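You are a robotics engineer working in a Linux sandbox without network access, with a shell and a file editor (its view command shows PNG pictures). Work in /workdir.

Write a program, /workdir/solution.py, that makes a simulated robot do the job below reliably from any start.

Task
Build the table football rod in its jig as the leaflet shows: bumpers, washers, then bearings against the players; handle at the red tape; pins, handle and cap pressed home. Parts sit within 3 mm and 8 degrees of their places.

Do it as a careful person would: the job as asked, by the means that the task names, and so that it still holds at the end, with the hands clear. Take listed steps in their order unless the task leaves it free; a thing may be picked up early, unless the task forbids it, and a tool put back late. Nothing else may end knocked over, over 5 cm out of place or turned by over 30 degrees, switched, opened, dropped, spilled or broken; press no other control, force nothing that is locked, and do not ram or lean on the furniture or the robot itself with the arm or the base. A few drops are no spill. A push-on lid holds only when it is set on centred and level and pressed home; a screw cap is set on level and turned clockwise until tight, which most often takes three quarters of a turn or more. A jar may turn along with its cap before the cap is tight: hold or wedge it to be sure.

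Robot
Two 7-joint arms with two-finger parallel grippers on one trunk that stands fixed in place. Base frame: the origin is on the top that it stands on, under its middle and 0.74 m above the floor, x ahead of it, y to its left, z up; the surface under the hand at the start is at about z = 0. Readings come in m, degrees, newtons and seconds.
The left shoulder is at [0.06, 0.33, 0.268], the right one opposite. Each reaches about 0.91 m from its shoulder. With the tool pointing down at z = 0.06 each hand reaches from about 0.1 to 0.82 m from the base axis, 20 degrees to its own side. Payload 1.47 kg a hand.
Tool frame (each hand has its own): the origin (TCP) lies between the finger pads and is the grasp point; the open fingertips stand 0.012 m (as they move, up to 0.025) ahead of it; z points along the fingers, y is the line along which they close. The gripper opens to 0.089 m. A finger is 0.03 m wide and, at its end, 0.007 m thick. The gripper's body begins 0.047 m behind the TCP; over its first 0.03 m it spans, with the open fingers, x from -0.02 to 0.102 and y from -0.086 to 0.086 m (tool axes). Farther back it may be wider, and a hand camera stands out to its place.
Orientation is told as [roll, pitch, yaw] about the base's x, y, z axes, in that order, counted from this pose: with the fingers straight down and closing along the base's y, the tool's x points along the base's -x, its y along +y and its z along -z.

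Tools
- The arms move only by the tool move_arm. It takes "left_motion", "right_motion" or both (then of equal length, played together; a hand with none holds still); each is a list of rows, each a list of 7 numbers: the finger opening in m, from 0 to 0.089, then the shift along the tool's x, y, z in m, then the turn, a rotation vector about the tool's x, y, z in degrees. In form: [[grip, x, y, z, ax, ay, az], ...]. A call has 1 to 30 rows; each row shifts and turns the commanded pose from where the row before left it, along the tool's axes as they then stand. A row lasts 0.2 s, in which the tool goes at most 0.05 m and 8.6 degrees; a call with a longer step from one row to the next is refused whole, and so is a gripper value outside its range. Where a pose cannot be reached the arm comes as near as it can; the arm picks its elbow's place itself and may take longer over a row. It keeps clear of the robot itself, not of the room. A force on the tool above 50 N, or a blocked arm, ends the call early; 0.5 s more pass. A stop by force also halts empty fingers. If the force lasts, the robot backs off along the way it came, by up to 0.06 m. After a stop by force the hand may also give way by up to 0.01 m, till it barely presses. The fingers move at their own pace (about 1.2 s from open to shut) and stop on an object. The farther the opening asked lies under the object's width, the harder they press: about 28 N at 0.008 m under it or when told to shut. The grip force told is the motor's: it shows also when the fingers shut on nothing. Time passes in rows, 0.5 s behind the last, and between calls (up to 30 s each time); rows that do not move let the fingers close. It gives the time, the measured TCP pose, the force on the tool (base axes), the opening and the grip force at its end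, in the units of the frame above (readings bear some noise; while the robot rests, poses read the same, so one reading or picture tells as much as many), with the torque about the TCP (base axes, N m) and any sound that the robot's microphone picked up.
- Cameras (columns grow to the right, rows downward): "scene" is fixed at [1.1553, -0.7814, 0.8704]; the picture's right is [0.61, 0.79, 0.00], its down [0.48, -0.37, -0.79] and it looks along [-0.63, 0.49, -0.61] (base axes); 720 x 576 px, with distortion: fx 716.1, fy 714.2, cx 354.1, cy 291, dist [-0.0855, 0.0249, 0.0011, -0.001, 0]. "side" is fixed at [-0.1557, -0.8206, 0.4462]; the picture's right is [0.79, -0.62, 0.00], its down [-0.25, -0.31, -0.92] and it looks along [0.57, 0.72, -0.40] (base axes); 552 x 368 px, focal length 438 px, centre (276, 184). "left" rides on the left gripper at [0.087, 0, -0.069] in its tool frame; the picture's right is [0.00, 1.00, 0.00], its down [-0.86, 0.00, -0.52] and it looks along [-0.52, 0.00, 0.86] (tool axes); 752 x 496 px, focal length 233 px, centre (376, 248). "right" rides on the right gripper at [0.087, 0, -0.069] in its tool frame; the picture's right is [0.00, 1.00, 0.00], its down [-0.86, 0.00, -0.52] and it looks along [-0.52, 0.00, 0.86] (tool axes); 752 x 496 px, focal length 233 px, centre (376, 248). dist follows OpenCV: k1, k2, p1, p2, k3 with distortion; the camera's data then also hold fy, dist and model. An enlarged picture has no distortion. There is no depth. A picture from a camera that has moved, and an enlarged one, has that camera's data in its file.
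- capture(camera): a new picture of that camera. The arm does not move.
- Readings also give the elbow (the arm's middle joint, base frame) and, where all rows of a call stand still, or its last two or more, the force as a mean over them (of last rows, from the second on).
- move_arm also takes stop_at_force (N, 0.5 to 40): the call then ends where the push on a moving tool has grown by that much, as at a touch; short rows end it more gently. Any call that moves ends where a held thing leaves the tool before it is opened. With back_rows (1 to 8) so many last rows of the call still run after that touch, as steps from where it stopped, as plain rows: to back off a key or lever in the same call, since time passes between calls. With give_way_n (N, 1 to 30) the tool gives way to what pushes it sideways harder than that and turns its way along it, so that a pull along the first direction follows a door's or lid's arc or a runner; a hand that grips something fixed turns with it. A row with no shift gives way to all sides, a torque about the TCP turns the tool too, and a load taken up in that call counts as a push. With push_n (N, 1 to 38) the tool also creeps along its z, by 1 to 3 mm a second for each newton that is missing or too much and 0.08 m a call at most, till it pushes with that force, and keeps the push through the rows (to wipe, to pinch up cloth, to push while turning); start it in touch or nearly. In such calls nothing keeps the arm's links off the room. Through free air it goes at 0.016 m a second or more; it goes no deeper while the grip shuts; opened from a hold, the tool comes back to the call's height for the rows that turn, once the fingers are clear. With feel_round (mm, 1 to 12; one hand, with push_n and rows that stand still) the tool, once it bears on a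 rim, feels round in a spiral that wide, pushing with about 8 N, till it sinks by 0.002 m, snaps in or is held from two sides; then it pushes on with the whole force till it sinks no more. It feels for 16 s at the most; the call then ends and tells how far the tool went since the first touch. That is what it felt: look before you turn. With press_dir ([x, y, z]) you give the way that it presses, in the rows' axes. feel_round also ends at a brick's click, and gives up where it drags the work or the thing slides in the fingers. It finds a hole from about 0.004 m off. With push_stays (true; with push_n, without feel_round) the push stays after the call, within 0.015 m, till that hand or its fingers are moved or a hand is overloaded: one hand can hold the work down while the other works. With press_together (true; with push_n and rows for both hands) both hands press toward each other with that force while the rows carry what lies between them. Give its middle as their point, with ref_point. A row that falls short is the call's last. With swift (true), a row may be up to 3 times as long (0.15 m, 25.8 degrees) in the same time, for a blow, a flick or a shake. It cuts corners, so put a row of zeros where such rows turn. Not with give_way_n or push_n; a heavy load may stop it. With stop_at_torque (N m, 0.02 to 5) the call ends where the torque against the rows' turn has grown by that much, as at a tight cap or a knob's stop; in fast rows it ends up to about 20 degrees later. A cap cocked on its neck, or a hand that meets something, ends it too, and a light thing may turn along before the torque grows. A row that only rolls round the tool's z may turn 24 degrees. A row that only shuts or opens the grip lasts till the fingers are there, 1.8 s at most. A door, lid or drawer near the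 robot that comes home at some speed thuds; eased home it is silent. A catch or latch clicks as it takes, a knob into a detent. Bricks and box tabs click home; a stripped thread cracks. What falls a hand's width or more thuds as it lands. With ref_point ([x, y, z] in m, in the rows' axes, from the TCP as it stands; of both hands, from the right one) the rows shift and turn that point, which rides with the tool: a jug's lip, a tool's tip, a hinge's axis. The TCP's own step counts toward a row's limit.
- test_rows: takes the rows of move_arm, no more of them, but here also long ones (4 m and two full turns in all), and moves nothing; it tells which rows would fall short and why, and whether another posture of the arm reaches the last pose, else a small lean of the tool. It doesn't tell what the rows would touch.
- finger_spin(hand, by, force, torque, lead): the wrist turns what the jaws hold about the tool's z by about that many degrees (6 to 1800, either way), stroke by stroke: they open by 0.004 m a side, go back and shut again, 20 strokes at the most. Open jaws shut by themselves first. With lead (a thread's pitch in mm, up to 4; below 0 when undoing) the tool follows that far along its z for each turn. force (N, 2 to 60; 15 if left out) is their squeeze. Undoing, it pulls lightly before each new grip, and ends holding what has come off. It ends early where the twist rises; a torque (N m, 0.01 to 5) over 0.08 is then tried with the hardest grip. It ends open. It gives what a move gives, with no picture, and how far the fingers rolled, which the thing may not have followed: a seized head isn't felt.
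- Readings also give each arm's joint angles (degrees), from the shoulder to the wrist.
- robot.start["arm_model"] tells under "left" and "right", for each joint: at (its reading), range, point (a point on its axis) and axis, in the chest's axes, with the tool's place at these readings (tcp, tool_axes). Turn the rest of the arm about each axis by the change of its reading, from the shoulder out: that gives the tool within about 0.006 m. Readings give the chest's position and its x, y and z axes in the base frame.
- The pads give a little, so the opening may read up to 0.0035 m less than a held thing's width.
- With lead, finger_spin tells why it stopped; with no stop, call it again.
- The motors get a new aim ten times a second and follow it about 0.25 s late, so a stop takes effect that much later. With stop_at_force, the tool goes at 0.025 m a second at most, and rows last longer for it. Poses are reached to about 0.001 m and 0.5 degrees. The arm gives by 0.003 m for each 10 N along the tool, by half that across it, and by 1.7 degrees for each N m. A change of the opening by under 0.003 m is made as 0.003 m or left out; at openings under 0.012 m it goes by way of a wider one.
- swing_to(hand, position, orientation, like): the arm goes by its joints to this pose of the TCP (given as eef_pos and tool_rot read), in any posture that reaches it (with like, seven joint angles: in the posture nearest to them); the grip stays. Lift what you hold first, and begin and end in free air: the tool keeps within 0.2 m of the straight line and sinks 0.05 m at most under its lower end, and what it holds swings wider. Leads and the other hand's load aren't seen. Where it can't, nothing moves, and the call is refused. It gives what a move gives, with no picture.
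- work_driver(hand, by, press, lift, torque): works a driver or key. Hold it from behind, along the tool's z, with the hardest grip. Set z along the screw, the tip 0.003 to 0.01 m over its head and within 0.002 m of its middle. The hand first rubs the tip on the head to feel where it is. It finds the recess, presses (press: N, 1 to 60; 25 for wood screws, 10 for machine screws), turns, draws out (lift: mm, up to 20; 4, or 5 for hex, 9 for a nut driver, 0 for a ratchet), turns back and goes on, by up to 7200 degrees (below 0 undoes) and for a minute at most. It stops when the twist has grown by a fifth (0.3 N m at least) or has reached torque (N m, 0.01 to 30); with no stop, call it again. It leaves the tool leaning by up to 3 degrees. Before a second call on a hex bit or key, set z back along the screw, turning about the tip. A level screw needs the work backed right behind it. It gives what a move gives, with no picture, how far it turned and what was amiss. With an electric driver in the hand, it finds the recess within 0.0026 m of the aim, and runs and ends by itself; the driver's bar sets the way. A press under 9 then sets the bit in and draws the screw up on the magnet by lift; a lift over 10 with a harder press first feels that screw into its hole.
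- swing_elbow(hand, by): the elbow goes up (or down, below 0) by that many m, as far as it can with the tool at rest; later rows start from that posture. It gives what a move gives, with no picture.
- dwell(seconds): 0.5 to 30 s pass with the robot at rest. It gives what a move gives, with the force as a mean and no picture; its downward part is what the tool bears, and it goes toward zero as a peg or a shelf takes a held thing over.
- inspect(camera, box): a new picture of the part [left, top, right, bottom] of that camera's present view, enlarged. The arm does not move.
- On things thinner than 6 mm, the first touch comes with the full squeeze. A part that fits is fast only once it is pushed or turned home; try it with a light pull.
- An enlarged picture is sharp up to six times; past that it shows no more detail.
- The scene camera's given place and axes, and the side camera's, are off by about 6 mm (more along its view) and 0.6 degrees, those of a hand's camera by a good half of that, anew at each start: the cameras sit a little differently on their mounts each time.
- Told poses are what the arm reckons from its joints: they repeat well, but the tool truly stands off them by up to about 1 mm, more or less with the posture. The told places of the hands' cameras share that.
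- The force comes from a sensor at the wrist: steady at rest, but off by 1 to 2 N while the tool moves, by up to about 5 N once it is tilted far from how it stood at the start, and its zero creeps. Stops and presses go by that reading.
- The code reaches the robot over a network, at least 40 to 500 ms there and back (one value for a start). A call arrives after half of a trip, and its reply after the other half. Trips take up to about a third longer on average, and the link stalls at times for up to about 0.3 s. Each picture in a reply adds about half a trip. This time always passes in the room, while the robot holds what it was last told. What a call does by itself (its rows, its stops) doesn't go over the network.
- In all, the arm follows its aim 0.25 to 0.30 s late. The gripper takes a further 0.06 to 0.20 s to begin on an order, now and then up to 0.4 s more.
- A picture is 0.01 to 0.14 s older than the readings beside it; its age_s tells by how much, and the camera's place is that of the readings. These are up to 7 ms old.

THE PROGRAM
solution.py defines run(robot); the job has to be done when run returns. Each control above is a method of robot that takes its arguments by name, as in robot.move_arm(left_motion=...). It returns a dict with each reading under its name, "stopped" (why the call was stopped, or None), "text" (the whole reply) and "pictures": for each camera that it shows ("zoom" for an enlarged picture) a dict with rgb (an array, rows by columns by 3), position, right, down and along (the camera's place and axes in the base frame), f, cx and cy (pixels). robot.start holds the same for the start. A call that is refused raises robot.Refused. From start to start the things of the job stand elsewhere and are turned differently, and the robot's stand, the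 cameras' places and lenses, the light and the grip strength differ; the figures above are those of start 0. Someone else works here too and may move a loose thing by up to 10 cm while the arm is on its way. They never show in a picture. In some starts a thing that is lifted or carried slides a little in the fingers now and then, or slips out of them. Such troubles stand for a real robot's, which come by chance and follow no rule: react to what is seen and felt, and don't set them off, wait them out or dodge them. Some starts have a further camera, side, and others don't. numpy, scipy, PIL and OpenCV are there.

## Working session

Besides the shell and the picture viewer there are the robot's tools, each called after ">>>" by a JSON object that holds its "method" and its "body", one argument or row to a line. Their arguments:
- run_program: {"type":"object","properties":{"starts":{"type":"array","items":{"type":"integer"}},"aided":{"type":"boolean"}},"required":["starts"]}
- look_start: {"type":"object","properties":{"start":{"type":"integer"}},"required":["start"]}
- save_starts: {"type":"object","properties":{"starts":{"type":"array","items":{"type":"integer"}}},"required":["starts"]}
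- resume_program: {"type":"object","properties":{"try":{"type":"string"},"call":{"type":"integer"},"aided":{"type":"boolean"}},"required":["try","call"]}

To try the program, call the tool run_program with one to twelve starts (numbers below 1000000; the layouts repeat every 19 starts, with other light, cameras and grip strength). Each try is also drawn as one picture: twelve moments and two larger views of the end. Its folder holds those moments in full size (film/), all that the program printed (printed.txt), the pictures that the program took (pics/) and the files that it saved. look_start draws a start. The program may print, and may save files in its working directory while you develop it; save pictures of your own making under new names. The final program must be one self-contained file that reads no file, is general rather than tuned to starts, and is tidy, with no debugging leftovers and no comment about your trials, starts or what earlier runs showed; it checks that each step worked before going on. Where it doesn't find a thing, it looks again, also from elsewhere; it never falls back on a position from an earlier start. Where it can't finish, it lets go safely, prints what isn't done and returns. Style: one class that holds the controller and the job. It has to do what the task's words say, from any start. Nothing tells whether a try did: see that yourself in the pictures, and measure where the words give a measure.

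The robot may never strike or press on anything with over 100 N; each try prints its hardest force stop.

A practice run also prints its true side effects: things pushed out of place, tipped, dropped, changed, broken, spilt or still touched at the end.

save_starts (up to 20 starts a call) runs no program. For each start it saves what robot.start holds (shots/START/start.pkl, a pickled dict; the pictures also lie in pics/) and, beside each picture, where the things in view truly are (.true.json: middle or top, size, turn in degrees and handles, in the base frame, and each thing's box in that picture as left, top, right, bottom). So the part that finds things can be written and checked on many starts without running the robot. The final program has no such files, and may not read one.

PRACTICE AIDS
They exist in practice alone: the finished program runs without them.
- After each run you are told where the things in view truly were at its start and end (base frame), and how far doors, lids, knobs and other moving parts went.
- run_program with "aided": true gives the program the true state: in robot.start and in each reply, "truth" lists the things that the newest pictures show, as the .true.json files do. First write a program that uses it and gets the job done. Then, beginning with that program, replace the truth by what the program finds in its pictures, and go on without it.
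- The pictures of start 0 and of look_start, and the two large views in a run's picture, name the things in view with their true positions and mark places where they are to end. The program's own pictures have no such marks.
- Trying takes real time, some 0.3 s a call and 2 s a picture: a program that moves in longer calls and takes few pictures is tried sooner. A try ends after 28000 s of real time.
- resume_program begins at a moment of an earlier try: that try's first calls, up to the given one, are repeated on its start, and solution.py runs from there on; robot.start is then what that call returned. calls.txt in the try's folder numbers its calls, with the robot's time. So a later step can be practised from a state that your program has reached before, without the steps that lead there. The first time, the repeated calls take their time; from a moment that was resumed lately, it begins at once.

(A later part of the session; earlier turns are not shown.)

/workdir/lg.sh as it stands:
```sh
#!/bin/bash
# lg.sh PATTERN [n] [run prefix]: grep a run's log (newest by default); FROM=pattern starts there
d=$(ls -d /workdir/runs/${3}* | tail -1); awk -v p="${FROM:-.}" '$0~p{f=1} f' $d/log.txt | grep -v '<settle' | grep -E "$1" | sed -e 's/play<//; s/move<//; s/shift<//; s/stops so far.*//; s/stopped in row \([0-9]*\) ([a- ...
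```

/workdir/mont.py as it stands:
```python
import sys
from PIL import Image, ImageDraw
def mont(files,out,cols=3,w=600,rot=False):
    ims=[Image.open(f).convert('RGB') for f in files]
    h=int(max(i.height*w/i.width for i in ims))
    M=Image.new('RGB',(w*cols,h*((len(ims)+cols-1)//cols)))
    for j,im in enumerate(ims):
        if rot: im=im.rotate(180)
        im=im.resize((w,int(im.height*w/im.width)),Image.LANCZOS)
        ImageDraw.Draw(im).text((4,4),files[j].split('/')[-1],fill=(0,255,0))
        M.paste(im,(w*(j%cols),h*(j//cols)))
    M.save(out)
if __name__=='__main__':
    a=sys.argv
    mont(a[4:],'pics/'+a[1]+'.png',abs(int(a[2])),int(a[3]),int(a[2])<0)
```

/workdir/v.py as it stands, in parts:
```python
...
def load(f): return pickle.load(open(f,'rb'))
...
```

```bash
cd /workdir; W=150 ./lg.sh '(thread|push_home).*stop_at|press|heard|shift<fe<|STEP|fit (cap|handle)' 60;  python3 mont.py m0 2 500 runs/028_start0/k*.png
```

```text
1206 1721s fe  R p[310.0,-497.5,113.8] r[0.1,0,90.0] F[0.4,0.2,0.8] w43.7/0   
STEP handle False
1211 1727s push_home<fit_on_end <5.0N> R p[307.9,-569.7,61.6] r[0.2,0,90.0] F[0.1,0.5,0.9] w0.0/21   
1213 1729s push_home<fit_on_end <5.0N> R p[308.2,-565.1,61.6] r[0.1,0.1,89.9] F[-0.4,-2.5,1.0] w0.0/21   
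1214 1731s push_home<fit_on_end <5.0N> R p[308.7,-564.2,61.7] r[0,0.3,89.8] F[-0.4,-1.1,0.9] w0.0/22  STOP r5
1215 1732s press<push_home  R p[308.4,-563.9,62.1] r[-0.3,0.6,89.6] F[0,-9.1,0.9] w0.0/22   
1216 1734s press<push_home  R p[308.7,-563.8,63.4] r[-0.3,0.6,89.6] F[-1.0,-15.0,-1.0] w0.0/22   
1217 1734s press<push_home  R p[309.0,-563.4,64.3] r[-0.4,0.9,89.4] F[-1.7,-21.2,-0.9] w0.0/22   
1218 1735s press<push_home  R p[309.4,-563.4,65.0] r[-0.5,1.0,89.3] F[-1.7,-24.1,-1.3] w0.0/22   
1219 1736s press<push_home  R p[309.6,-563.3,65.3] r[-0.6,1.1,89.2] F[-2.0,-27.2,-0.9] w0.0/22   
1220 1737s press<push_home  R p[309.7,-563.1,65.6] r[-0.6,1.2,89.2] F[-2.2,-30.2,-1.3] w0.0/22   
1221 1738s press<push_home  R p[309.8,-563.1,65.8] r[-0.6,1.2,89.2] F[-2.1,-30.0,-1.1] w0.0/22   
1222 1739s press<push_home  R p[309.9,-563.0,66.0] r[-0.7,1.3,89.1] F[-2.8,-33.3,-0.9] w0.0/22   
   fit handle v[99] m0.90 [310.7,-494.1,46.1] h90.0 d [1.2,-2.4,0.1] [0,-0.2,0.2]
   fit handle v[99] m0.90 [310.7,-494.0,46.1] h90.0 d [-0.2,-2.4,0.1] [0,-0.2,0.2]
1234 1752s fe  R p[310.1,-494.4,63.8] r[-0.1,-0.1,90.0] F[0,1.7,1.0] w28.3/16   
1235 1753s fe  R p[310.3,-495.8,63.8] r[-0.1,-0.1,90.1] F[-0.2,2.3,1.0] w28.3/16   
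1236 1754s fe  R p[310.4,-496.2,63.7] r[-0.1,-0.1,90.1] F[-0.1,3.9,1.3] w28.3/16   
1237 1755s fe  R p[310.3,-496.8,63.8] r[-0.1,-0.1,90.1] F[-0.2,4.4,1.6] w28.3/16   
1239 1758s fe  R p[309.8,-497.7,114.2] r[-0.1,0,90.1] F[-0.4,0.5,0.7] w43.7/0   
STEP handle False
1244 1764s push_home<fit_on_end <5.0N> R p[308.2,-569.8,61.4] r[-0.1,-0.1,90.1] F[-0.2,0.1,0.8] w0.0/22   
1246 1766s push_home<fit_on_end <5.0N> R p[308.4,-565.0,61.5] r[-0.2,0.1,90.0] F[-0.5,-1.9,1.2] w0.0/22   
1247 1768s push_home<fit_on_end <5.0N> R p[308.2,-564.2,61.8] r[-0.3,0.3,89.8] F[-0.1,-0.7,0.8] w0.0/22  STOP r5
1248 1769s press<push_home  R p[308.5,-563.9,62.5] r[-0.1,0.4,89.6] F[-0.5,-8.9,0.6] w0.0/22   
1249 1770s press<push_home  R p[308.6,-563.7,63.6] r[-0.3,0.6,89.5] F[-1.4,-15.2,0.9] w0.0/22   
1250 1771s press<push_home  R p[309.1,-563.5,64.1] r[-0.3,0.8,89.3] F[-2.6,-20.3,-0.7] w0.0/22   
1251 1772s press<push_home  R p[308.7,-563.5,64.6] r[-0.5,1.0,89.2] F[-2.0,-23.8,-0.7] w0.0/22   
1252 1773s press<push_home  R p[308.9,-563.4,64.8] r[-0.5,1.1,89.1] F[-2.8,-26.8,-0.3] w0.0/22   
1253 1774s press<push_home  R p[309.2,-563.3,65.1] r[-0.5,1.2,89.1] F[-3.6,-28.9,-0.6] w0.0/22   
1254 1775s press<push_home  R p[309.3,-563.1,65.7] r[-0.5,1.2,89.1] F[-2.5,-30.3,-0.9] w0.0/22   
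1255 1776s press<push_home  R p[309.5,-563.0,65.8] r[-0.6,1.3,89.0] F[-4.0,-32.1,-0.2] w0.0/22   
   fit handle v[100] m0.91 [310.6,-493.8,46.1] h90.0 d [1.4,-2.3,0.1] [0,-0.2,0.2]
   fit handle v[100] m0.91 [310.6,-493.8,46.1] h90.0 d [0,-2.3,0.1] [0,-0.2,0.2]
1266 1787s fe  R p[310.7,-494.6,64.0] r[0,-0.1,90.0] F[-0.5,2.5,0.8] w28.3/17   
1267 1788s fe  R p[310.4,-495.4,63.9] r[-0.1,-0.1,89.9] F[-0.1,2.1,0.8] w28.3/16   
1268 1789s fe  R p[310.5,-495.9,64.1] r[0,-0.1,90.0] F[-0.6,4.3,1.3] w28.3/17   
1269 1790s fe  R p[310.6,-496.3,64.0] r[0,-0.2,90.0] F[-0.6,5.2,1.6] w28.3/17   
1271 1793s fe  R p[310.7,-497.9,113.5] r[-0.1,-0.1,90.0] F[-0.1,0.2,1.0] w43.7/0   
STEP handle False
1276 1799s push_home<fit_on_end <5.0N> R p[307.8,-569.8,61.8] r[0,-0.1,90.0] F[-0.3,0.3,0.9] w0.0/21   
1284 1806s push_home<fit_on_end <5.0N> R p[307.6,-565.2,61.0] r[-0.1,0,90.0] F[-0.2,-1.6,0.8] w0.0/22   
1285 1808s push_home<fit_on_end <5.0N> R p[308.1,-564.0,60.9] r[-0.2,0.2,89.8] F[-0.6,-1.8,1.0] w0.0/22  STOP r6
1286 1809s press<push_home  R p[308.3,-563.7,61.7] r[-0.3,0.5,89.6] F[-1.1,-10.2,0.6] w0.0/21   
1287 1810s press<push_home  R p[308.4,-563.7,62.9] r[-0.5,0.8,89.4] F[-1.2,-15.5,-1.0] w0.0/22   
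1288 1812s press<push_home  R p[308.8,-563.6,63.8] r[-0.6,0.9,89.3] F[-2.1,-21.5,-1.0] w0.0/22   
1289 1812s press<push_home  R p[308.9,-563.3,64.3] r[-0.7,1.0,89.2] F[-2.2,-24.3,-1.2] w0.0/22   
1290 1813s press<push_home  R p[309.0,-563.2,64.6] r[-0.7,1.1,89.1] F[-2.9,-27.3,-0.8] w0.0/22   
1291 1814s press<push_home  R p[309.4,-563.1,65.2] r[-0.8,1.2,89.0] F[-3.3,-30.6,-1.2] w0.0/22   
1292 1815s press<push_home  R p[309.5,-563.1,65.4] r[-0.8,1.2,89.0] F[-3.2,-30.4,-0.9] w0.0/22   
1293 1816s press<push_home  R p[309.8,-563.0,65.5] r[-0.8,1.2,89.0] F[-4.6,-32.1,-0.3] w0.0/22   
1294 1817s press<push_home  R p[309.7,-562.9,65.8] r[-0.9,1.3,89.0] F[-3.7,-33.3,-0.6] w0.0/22   
   fit handle v[101] m0.91 [310.3,-494.0,46.1] h90.0 d [1.1,-2.0,0.1] [0,-0.2,0.2]
   fit handle v[101] m0.91 [310.3,-494.0,46.1] h90.0 d [-0.3,-2.0,0.1] [0,-0.2,0.2]
1305 1829s fe  R p[310.0,-494.9,63.8] r[0.1,0.2,90.0] F[-0.2,2.2,1.1] w28.3/17   
1306 1830s fe  R p[310.2,-495.6,64.0] r[0.1,0.2,90.0] F[-0.2,3.4,1.5] w28.3/16   
1307 1831s fe  R p[310.2,-496.1,63.9] r[0.1,0.2,90.0] F[-0.5,4.0,1.7] w28.3/17   
1308 1832s fe  R p[310.3,-496.4,63.6] r[0.1,0.2,90.0] F[-0.3,5.1,2.0] w28.3/17   
1310 1834s fe  R p[310.4,-497.8,114.3] r[-0.1,0.3,90.0] F[0,-0.3,1.0] w43.7/0   
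STEP handle False
```

View /workdir/pics/m0.png

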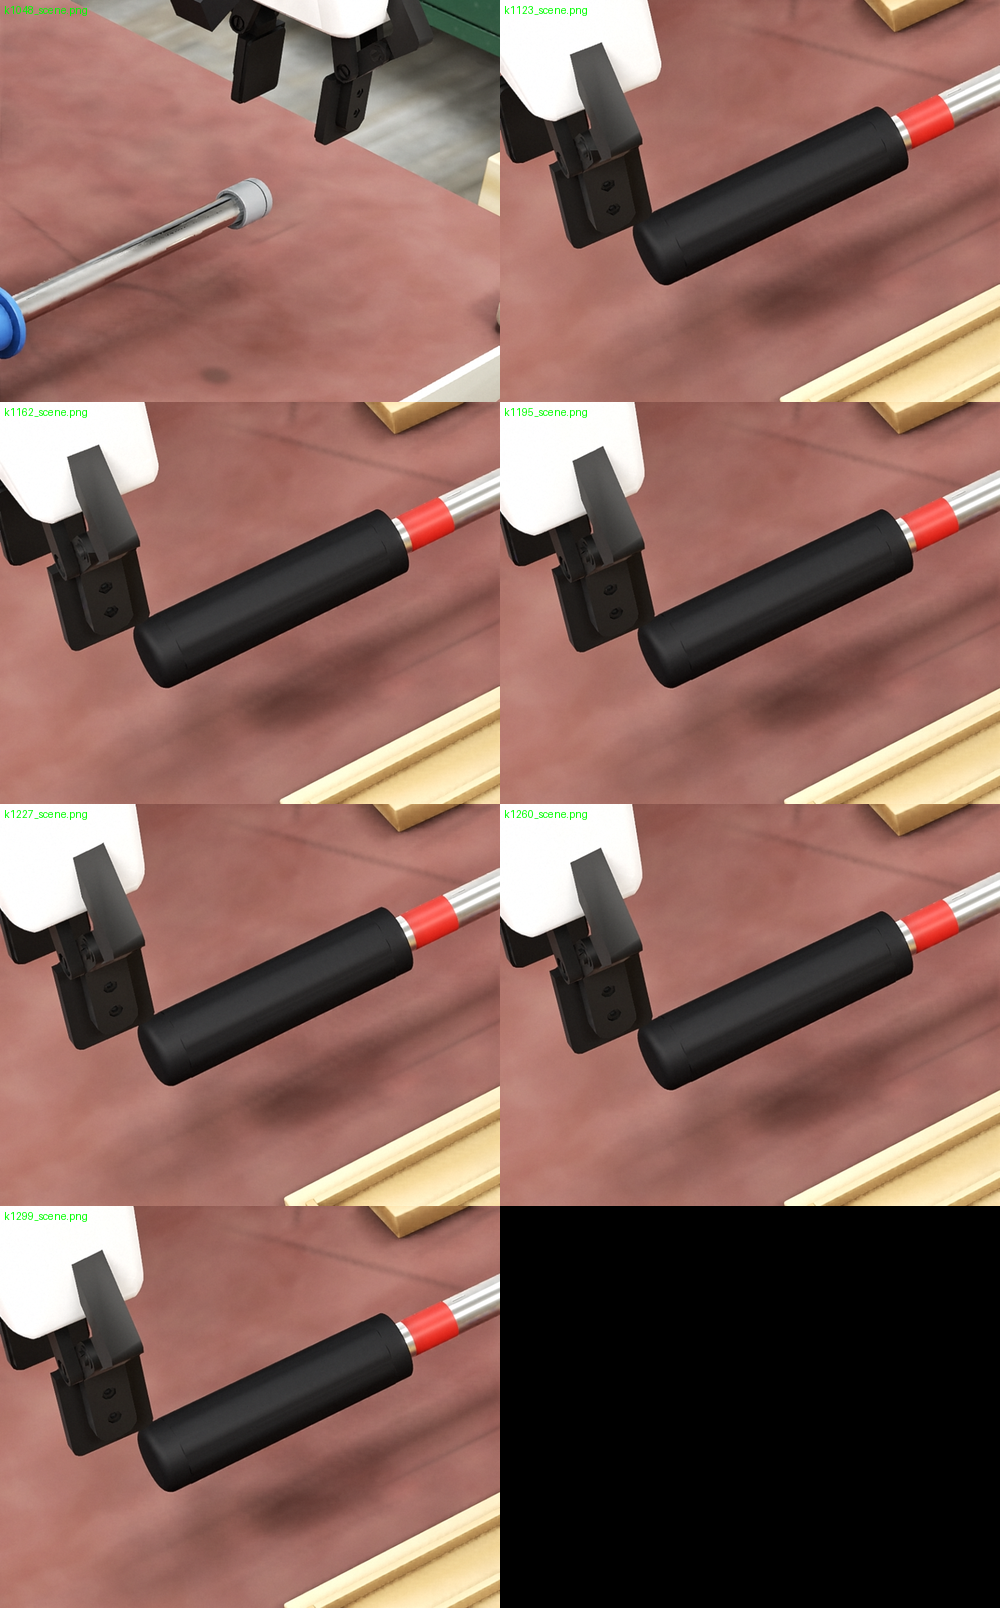

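```bash
cd /workdir && CUT=head W=150 ./lg.sh '(thread|push_home).*stop_at|press|heard|shift<fe<|STEP|fit (cap|handle)' 36 | tail -31; ls pics | head -50; python3 - <<'E'
import json
d=json.load(open('/workdir/shots/0/pics/000_scene.true.json')) if __import__('os').path.exists('/workdir/shots/0/pics/000_scene.true.json') else None
print(str(d)[:700])
E
```

```text
   fit cap v[91] m0.80 [139.5,-0.7,11.1] h-91.4 d [0.7,-0.5,0] [0,0.0,6.6]
   fit cap v[92] m0.81 [311.3,383.8,96.0] h-90.0 d [-0.1,-0.3,0.2] [0,0,0]
   fit cap v[92] m0.72 [311.7,383.2,96.4] h-83.2 d [0.4,0,-1.8] [0,-4.5,0.1]
1027 1511s thread<fit_on_end <6.0N> L p[316.4,367.4,64.8] r[20.0,-0.2,90.0] F[-0.3,0,0.0] w22.1/27   
1028 1512s thread<fit_on_end <6.0N> L p[316.6,365.9,64.7] r[20.0,-0.2,90.0] F[-0.7,0.2,-0.1] w22.1/27   
1036 1522s push_home<fit_on_end <5.0N> L p[309.9,399.8,60.8] r[0.3,-0.1,90.1] F[-0.5,-0.2,0.3] w0.0/23   
1038 1526s push_home<fit_on_end <5.0N> L p[310.3,389.4,60.9] r[0.2,-0.1,90.1] F[-1.3,1.1,-0.1] w0.0/22  STOP r13
1039 1528s press<push_home  L p[310.6,388.9,61.3] r[0.1,-0.5,90.3] F[-1.0,13.7,0.2] w0.0/22   
1040 1528s press<push_home  L p[311.4,388.7,62.1] r[-0.3,-0.6,90.3] F[-1.8,22.3,0.5] w0.0/22   
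1041 1529s press<push_home  L p[311.8,388.2,62.4] r[-0.4,-0.8,90.4] F[-2.0,30.5,0.1] w0.0/22   
1042 1530s press<push_home  L p[312.2,388.2,62.6] r[-0.4,-0.8,90.4] F[-1.5,29.9,0.2] w0.0/22   
1043 1531s press<push_home  L p[312.6,388.1,63.0] r[-0.5,-0.9,90.5] F[-1.9,33.6,0] w0.0/22   
   fit cap v[93] m0.76 [311.4,363.0,46.0] h-90.0 d [0.7,1.4,0] [0,0,0]
   fit cap v[93] m0.76 [311.4,363.0,46.0] h-90.0 d [0.7,1.4,0] [0,0,0]
1055 1547s fe  L p[311.4,364.6,66.0] r[0,0.0,-90.1] F[-0.9,0.3,0.1] w22.8/22   
1056 1548s fe  L p[311.8,365.4,66.0] r[-0.1,0,-90.1] F[-1.3,-0.4,0.5] w22.8/22   
1057 1548s fe  L p[311.1,366.0,66.0] r[0,0.0,-90.1] F[-0.7,0.3,0.3] w22.8/22   
1058 1549s fe  L p[311.7,366.9,65.8] r[-0.1,0,-90.1] F[-0.9,0,0.3] w22.8/23   
1060 1552s fe  L p[311.1,367.5,116.3] r[0,0.0,-90.1] F[-0.8,0.2,0.6] w43.9/0   
STEP cap True
   fit handle v[94] m0.68 [404.3,-458.7,20.8] h89.9 d [-1.5,0,0] [0,0.0,-0.2]
   fit handle v[94] m0.89 [404.3,-464.2,20.8] h89.9 d [0.5,0,0.0] [0,0.0,-0.2]
   fit handle v[95] m0.87 [309.4,-567.7,94.7] h89.9 d [-0.3,-0.2,1.1] [0,0.2,0]
   fit handle v[95] m0.86 [309.4,-567.8,94.4] h89.9 d [-0.4,-0.2,1.4] [0,0,0]
1096 1594s thread<fit_on_end <6.0N> R p[308.4,-552.2,65.7] r[0.1,-0.3,-90.1] F[0,-0.5,-1.2] w28.1/16   
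1097 1599s thread<fit_on_end <6.0N> R p[308.4,-497.1,65.2] r[0.1,-0.1,-90.1] F[-0.3,-0.6,-1.1] w28.1/16   
1106 1610s push_home<fit_on_end <5.0N> R p[307.9,-572.5,61.3] r[0.1,-0.1,-90.1] F[-0.3,0.2,0.9] w0.0/20   
1108 1612s push_home<fit_on_end <5.0N> R p[308.3,-565.8,62.3] r[0.2,-0.3,-90.3] F[-0.4,-3.9,1.1] w0.0/22   
1109 1613s push_home<fit_on_end <5.0N> R p[308.7,-565.4,62.7] r[0.1,-0.4,-90.4] F[0.2,-2.6,0.6] w0.0/22  STOP r6
1110 1614s press<push_home  R p[308.7,-564.9,62.9] r[0.2,-0.4,-90.5] F[-0.1,-9.4,1.1] w0.0/22   
1111 1616s press<push_home  R p[309.1,-564.0,63.8] r[0.4,-0.7,-90.6] F[-0.4,-14.7,-0.3] w0.0/22   heard: snap
m.png
m0.png
m1.png
m2.png
{'time_s': 0.0, 'things': [{'name': 'football player', 'centre': [0.297, 0.191, 0.013], 'size': [0.04, 0.118, 0.026], 'yaw': -80.0, 'tilt': 0, 'foot_top_z': [0.0, 0.026], 'box': [442, 229, 492, 258]}, {'name': 'player chest', 'centre': [0.409, -0.06, 0.007], 'size': [0.04, 0.04, 0.014], 'yaw': 160.0, 'tilt': 0, 'foot_top_z': [0.0, 0.014], 'box': [401, 309, 428, 329]}, {'name': 'football player', 'centre': [0.39, 0.269, 0.013], 'size': [0.04, 0.118, 0.026], 'yaw': -92.0, 'tilt': 0, 'foot_top_z': [0.0, 0.026], 'box': [501, 234, 547, 267]}, {'name': 'player chest', 'centre': [0.125, 0.084, 0.007], 'size': [0.04, 0.04, 0.014], 'yaw': 155.0, 'tilt': 0, 'foot_top_z': [0.0, 0.014], 'box': [368, 222
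```

```bash
cd /workdir; ls; wc -l src/*.py; cat src/b_shapes.py; cat dev_r.py 2>/dev/null || cat src/dev_r.py
```

```text
__pycache__
build.sh
cal0_0.npy
cal0_1.npy
dev.py
dev_a.py
dev_collect.py
dev_r.py
ed.py
kin.py
lg.sh
lib0.py
mont.py
off.py
pics
runs
shots
solution.py
src
start0
t1.py
t2.py
t3.py
t4.py
t5.py
t6.py
t7.py
t8.py
tr.py
v.py
vw.py
  137 src/a_head.py
  156 src/b_shapes.py
  227 src/b_sight.py
  313 src/c_motion.py
  228 src/d_vision.py
  150 src/e_handling.py
  391 src/f_job.py
 1602 total

def piece(colour, corners, solid=True):
    """A convex piece of a drawing, from its corners in mm. Markings are not solid."""
    corners = np.array(corners, float) * MM
    return SimpleNamespace(colour=colour, corners=corners, solid=solid, low=corners.min(0), high=corners.max(0),
                           planes=np.unique(ConvexHull(corners).equations.round(7), axis=0))


def block(colour, x, y, z, solid=True):
    x, y, z = [(-side, side) if np.isscalar(side) else side for side in (x, y, z)]
    return piece(colour, [(a, b, c) for a in x for b in y for c in z], solid)


def gap_to(pose, part, point):
    """From the box round a piece to a point, in the piece's axes."""
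    local = (point - spot(pose)) @ pose[:3, :3]
    return local - np.clip(local, part.low, part.high)


def circle(radius, count=28):
    angles = np.linspace(0.0, 2 * np.pi, count, endpoint=False)
    return radius * np.column_stack([np.cos(angles), np.sin(angles)])


def turned(colour, profile, z=0.0, y=0.0, solid=True):
    """A piece that is round about x, from pairs of x and radius."""
    return piece(colour, [(x, y + a, z + b) for x, radius in profile for a, b in circle(radius)], solid)


def dot(colour, x, y, z, radius):
    return piece(colour, [(x + a, y + b, z + c) for a, b in circle(radius, 20) for c in (-0.1, 0.1)], False)


def jaws(profile):
    """The two halves of a V block, from pairs of x and z."""
    return [piece("yellow", [(sign * x, y, z) for x, z in profile for y in (-19.8, 19.8)]) for sign in (-1, 1)]


def extent(kind):
    """The middle of a thing in its own frame, and the radius round it."""
    corners = np.concatenate([part.corners for part in DRAWINGS[kind]])
    middle = (corners.min(0) + corners.max(0)) / 2
    return middle, float(np.linalg.norm(corners - middle, axis=1).max())


# The kit. Players and chests have their origin under the pin hole and x toward the head; round parts
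# have x along their axis, toward the pin's point and toward the mouth of the cap and of the handle.
STATIONS = (-170, 0, 170)
SCREWS = np.array([(x, y, 12.0) for x in (-62.0, 38.0) for y in (-85.0, 85.0)]) * MM
NESTS = [(kind, x, y, wide, long) for x in (-34, 34)
         for kind, y, wide, long in (("bumper", 117, 17, 15), ("washer", 69, 18.5, 6.5), ("bearing", 21, 23.5, 18))]
NESTS += [("cap", 34, -52, 15, 15), ("handle", -34, -77.5, 19, 56.5)]
MARKINGS = [turned("red", [(-365, 8.1), (-345, 8.1)], solid=False)] + [dot("black", x, 0, 8, 2.6) for x in STATIONS]
DRAWINGS = {
    "player": [block("yellow", 20, 15, (0, 6.5)), *jaws([(4.6, 6.5), (4.6, 9.3), (10.2, 15), (20, 15), (20, 6.5)]),
               dot("black", 0, 0, 6.5, 2.8), block("white", (-35.4, -20.7), 12.5, (8, 23.6)),
               block("yellow", (-58.8, -35.4), 8.4, (11, 20)), block("black", (-72.3, -58.8), 10.6, (9.5, 22)),
               turned("skin", [(24, 6), (30, 10), (37.6, 10.2)], 15.5),
               turned("hair", [(37.6, 10.5), (42.5, 9), (46.2, 4)], 15.5)],
    "chest": [*jaws([(4.6, 8), (4.6, 5.6), (10.2, 0), (19.8, 0), (19.8, 8)]), block("yellow", 19.8, 14.8, (8, 13.7)),
              dot("black", 0, 0, 13.7, 2.9), block("white", 18.8, (8, 12), (13.6, 13.8), False),
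              block("white", 18.8, (-12, -8), (13.6, 13.8), False)],
    "pin": [turned("black", [(-4, 5.3), (-3.2, 6), (4, 6)]), turned("steel", [(4, 2.15), (31.3, 2.15), (33, 1)])],
    "bumper": [turned("black", [(-11, 13), (11, 13)])],
    "washer": [turned("white", [(-2.5, 14.5), (2.5, 14.5)])],
    "bearing": [turned("blue", [(-14, 19.6), (-10.8, 19.6)]), turned("blue", [(-10.8, 14), (10.8, 14)]),
                turned("blue", [(10.8, 19.6), (14, 19.6)])],
    "cap": [turned("grey", [(-10.5, 11.1), (10.5, 11.1)])],
    "handle": [turned("black", [(-52.5, 14.8), (52.5, 14.8)])],
    "rod": [turned("steel", [(x, 7.9), (x + 110, 7.9)]) for x in range(-440, 440, 110)] + MARKINGS,
    "markings": MARKINGS,
    "gleam": [turned("steel", [(x, 6.4), (x + 55, 6.4)]) for x in range(-440, 440, 55)],
    "rest": [block("wood", 15, 25, (0, 14))] + [block("wood", x, 10, (14, 26)) for x in ((-15, -9), (9, 15))],
    "jig": [block("wood", (-73, 60), 215, (0, 12))]
           + [block("wood", 24, (y - 19, y + 19), (12, 30)) for y in STATIONS]
           + [block("wood", (51, 59), (y - 10, y + 10), (12, 47)) for y in STATIONS],
    "screw": [dot("screw", 0, 0, 0, 4)],
    "tray": [block("wood", 66, 142, (0, 6))]
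            + [block("wood", (x - wide, x + wide), (y - long, y + long), (6, 11)) for _, x, y, wide, long in NESTS],
    "pin block": [block("wood", 14, 60, (0, 25))],
    "dish": [block("white", 35, 35, (0, 25)), block("white", 12, 12, (25, 38))],
    "leaflet": [piece("white", [(x, y, z) for x, z in ((0, 0), (148, 264), (148, 0)) for y in (-210, 210)])],
}
COLOURS = {"table": (112, 74, 68), "wood": (187, 152, 95), "yellow": (215, 180, 45), "white": (225, 225, 225),
           "black": (24, 21, 21), "blue": (50, 90, 170), "grey": (130, 130, 133), "steel": (150, 145, 145),
           "screw": (150, 150, 155), "skin": (225, 175, 140), "hair": (55, 38, 32), "red": (200, 40, 35)}

# How many of each there are, the mark of a sure match, and the patch that gives one away: its colours,
# its size and its place on the thing (mm).
KIT = {kind: SimpleNamespace(count=count, sure=sure, colours=colours.split(), size=size, patch=patch)
       for kind, count, sure, colours, size, patch in (
           ("jig", 1, 0.4, "wood", (133, 430), (-6.5, 0, 12)),
           ("leaflet", 1, 0.5, "white", (30, 400), (15, 0, 20)),
           ("tray", 1, 0.4, "wood", (132, 284), (0, 0, 6)),
           ("rod", 1, 0.4, "red", (14, 18), (-355, 0, 0)),
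           ("player", 3, 0.36, "yellow wood", (34, 34), (0, 0, 10)),
           ("chest", 3, 0.36, "yellow wood white", (38, 38), (0, 0, 10)),
           ("pin block", 1, 0.4, "wood", (28, 120), (0, 0, 25)),
           ("rest", 2, 0.45, "wood", (30, 50), (0, 0, 14)),
           ("dish", 1, 0.25, "white grey", (66, 66), (0, 0, 20)),
           ("bearing", 2, 0.45, "blue", (28, 28), (0, 0, 0)),
           ("handle", 1, 0.5, "black", (100, 100), (0, 0, 0)),
           ("bumper", 2, 0.6, "black", (22, 22), (0, 0, 0)),
           ("washer", 2, 0.55, "white", (14, 14), (0, 0, 0)),
           ("cap", 1, 0.42, "grey", (18, 18), (0, 0, 0)),
           ("pin", 3, 0.58, "black", (9, 9), (0, 0, 0)))}
FIXTURES = ("jig", "leaflet", "tray", "pin block", "rest", "dish")
IN_TRAY = ("bumper", "washer", "bearing", "cap", "handle")

# For the larger things, the turns that are tried (to either side, and their step) and the shifts (m).
SWEEPS = {"jig": (12.0, 1.5, 0.02), "leaflet": (9.0, 3.0, 0.08), "tray": (12.0, 2.0, 0.02), "rod": (6.0, 0.5, 0.006),
          "pin block": (12.0, 4.0, 0.012), "rest": (6.0, 6.0, 0.01), "dish": (45.0, 10.0, 0.01),
          "handle": (180.0, 10.0, 0.02)}

# How the parts lie when they are the right way up.
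LIES = {kind: frame() for kind in KIT}
LIES.update({kind: frame(Z * DRAWINGS[kind][0].high[2], turn(Z, -90.0 if kind == "cap" else 90.0)) for kind in IN_TRAY},
            pin=frame(Z * 0.0065, turn(Y, 8.0)), rod=frame(Z * 0.022, turn(Z, 90.0)))

# Ways to take a part that lies with its x level: the closing line's turn from its y, its width there,
# the height of the gripped spot, how far the tips pass it, the least height of the tips over the
# table (all mm), the hand's pitches, how far off the pad's middle the spot may be, and a demerit.
# A part sits exactly in the jaws only in the way without demerit; the others serve to fetch it out.
LEANS = (0, -15, 15, -30, 30)
GRIPS = {
    "player": [(0, 40, 10, 7, 1.5, LEANS, 0, 0.0)],
    "chest": [(0, 30, 12, 3.2, 8.8, (0,), 0, 0.0), (0, 40, 5, 4, 1, LEANS, 8, 0.1), (90, 40, 7, 5, 1, LEANS, 8, 0.1)],
    "pin": [(0, 12, 0, 5, 0.8, (-8, 0, -15), 0, 0.0), (0, 12, 0, 3.5, 0.8, LEANS, 8, 0.1),
            (25, 12, 0, 4, 0.8, LEANS, 8, 0.2), (-25, 12, 0, 4, 0.8, LEANS, 8, 0.2),
            (90, 8.4, 4.4, 1.8, 8.8, (0, -10, 10, -20, 20), 9, 0.3)],
    "bumper": [(0, 26, 0, 6, 1.5, LEANS, 0, 0.0)],
    "washer": [(0, 29, 0, 7, 1.5, LEANS, 0, 0.0)],
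    "bearing": [(0, 39, 0, 9, 1.5, LEANS, 0, 0.0)],
    "cap": [(0, 22, 0, 5, 1.5, LEANS, 0, 0.0)],
    "handle": [(0, 30, 0, 7, 1.5, LEANS, 0, 0.0)],
}
SQUEEZE = {"bumper": 0.003}
HOVER = 0.05

FAIR = 0.2

# Places in the jig and on the rod (m): heights over the table, and distances from the rod's middle.
PLAYER_FLOOR, ROD_HEIGHT, CHEST_TOP = 0.030, 0.0455, 0.060
ROD_END = 0.440
SEATS = {"bumper": 0.201, "washer": 0.2145, "bearing": 0.231, "cap": 0.4345, "handle": 0.4175}
THREAD = {"bumper": 0.026, "washer": 0.02, "bearing": 0.03, "cap": 0.013, "handle": 0.066}
FINGER_EDGE = 0.015
FINGERTIP = ((-0.015, 0.004), (-0.011, 0.0), (0.011, 0.0), (0.015, 0.004))
PRESS = 32.0
GIVE = 0.0003
PECKS = ((0, 0), (1.3, 0), (-1.3, 0), (0, 1.3), (0, -1.3), (2.6, 0), (-2.6, 0), (1.3, 1.3), (-1.3, -1.3), (1.3, -1.3),
         (-1.3, 1.3))

# Where the hands stand to look over the table: how far ahead, how far to their sides, and their pitch.
STANDS = ((0.42, 0.25, 12.0), (0.28, 0.18, 0.0))
OTHER_STANDS = ((0.34, 0.14, 12.0), (0.42, 0.42, 12.0), (0.26, 0.34, 0.0))
_f=RodBuilder.fit_on_end
def fe(self,kind,end):
    r=_f(self,kind,end); th=self.all_of(kind)[0]; hand='left' if end>0 else 'right'
    self.peek(spot(th.pose),0.12,cams=('scene',))
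    way=[w for w in self.grasps(th) if w.exact and w.demerit==0]
    tools=np.array([th.pose@w.pose for w in way]); k=self.rate(hand,tools,0.04,[th]+self.all_of('rod')).argmax(); tool=tools[k]
    self.set_grip(hand,0.044); self.travel(hand,shifted(tool,Z*.04)); self.settle(hand,tool); self.set_grip(hand,way[k].width-.008)
    for _ in range(4): self.shift(hand,-axis(th.pose,0)*0.001)
    self.set_grip(hand,0.044); self.shift(hand,Z*.05)
    return r
RodBuilder.fit_on_end=fe
def run(robot): again(robot,'027','cap')
```

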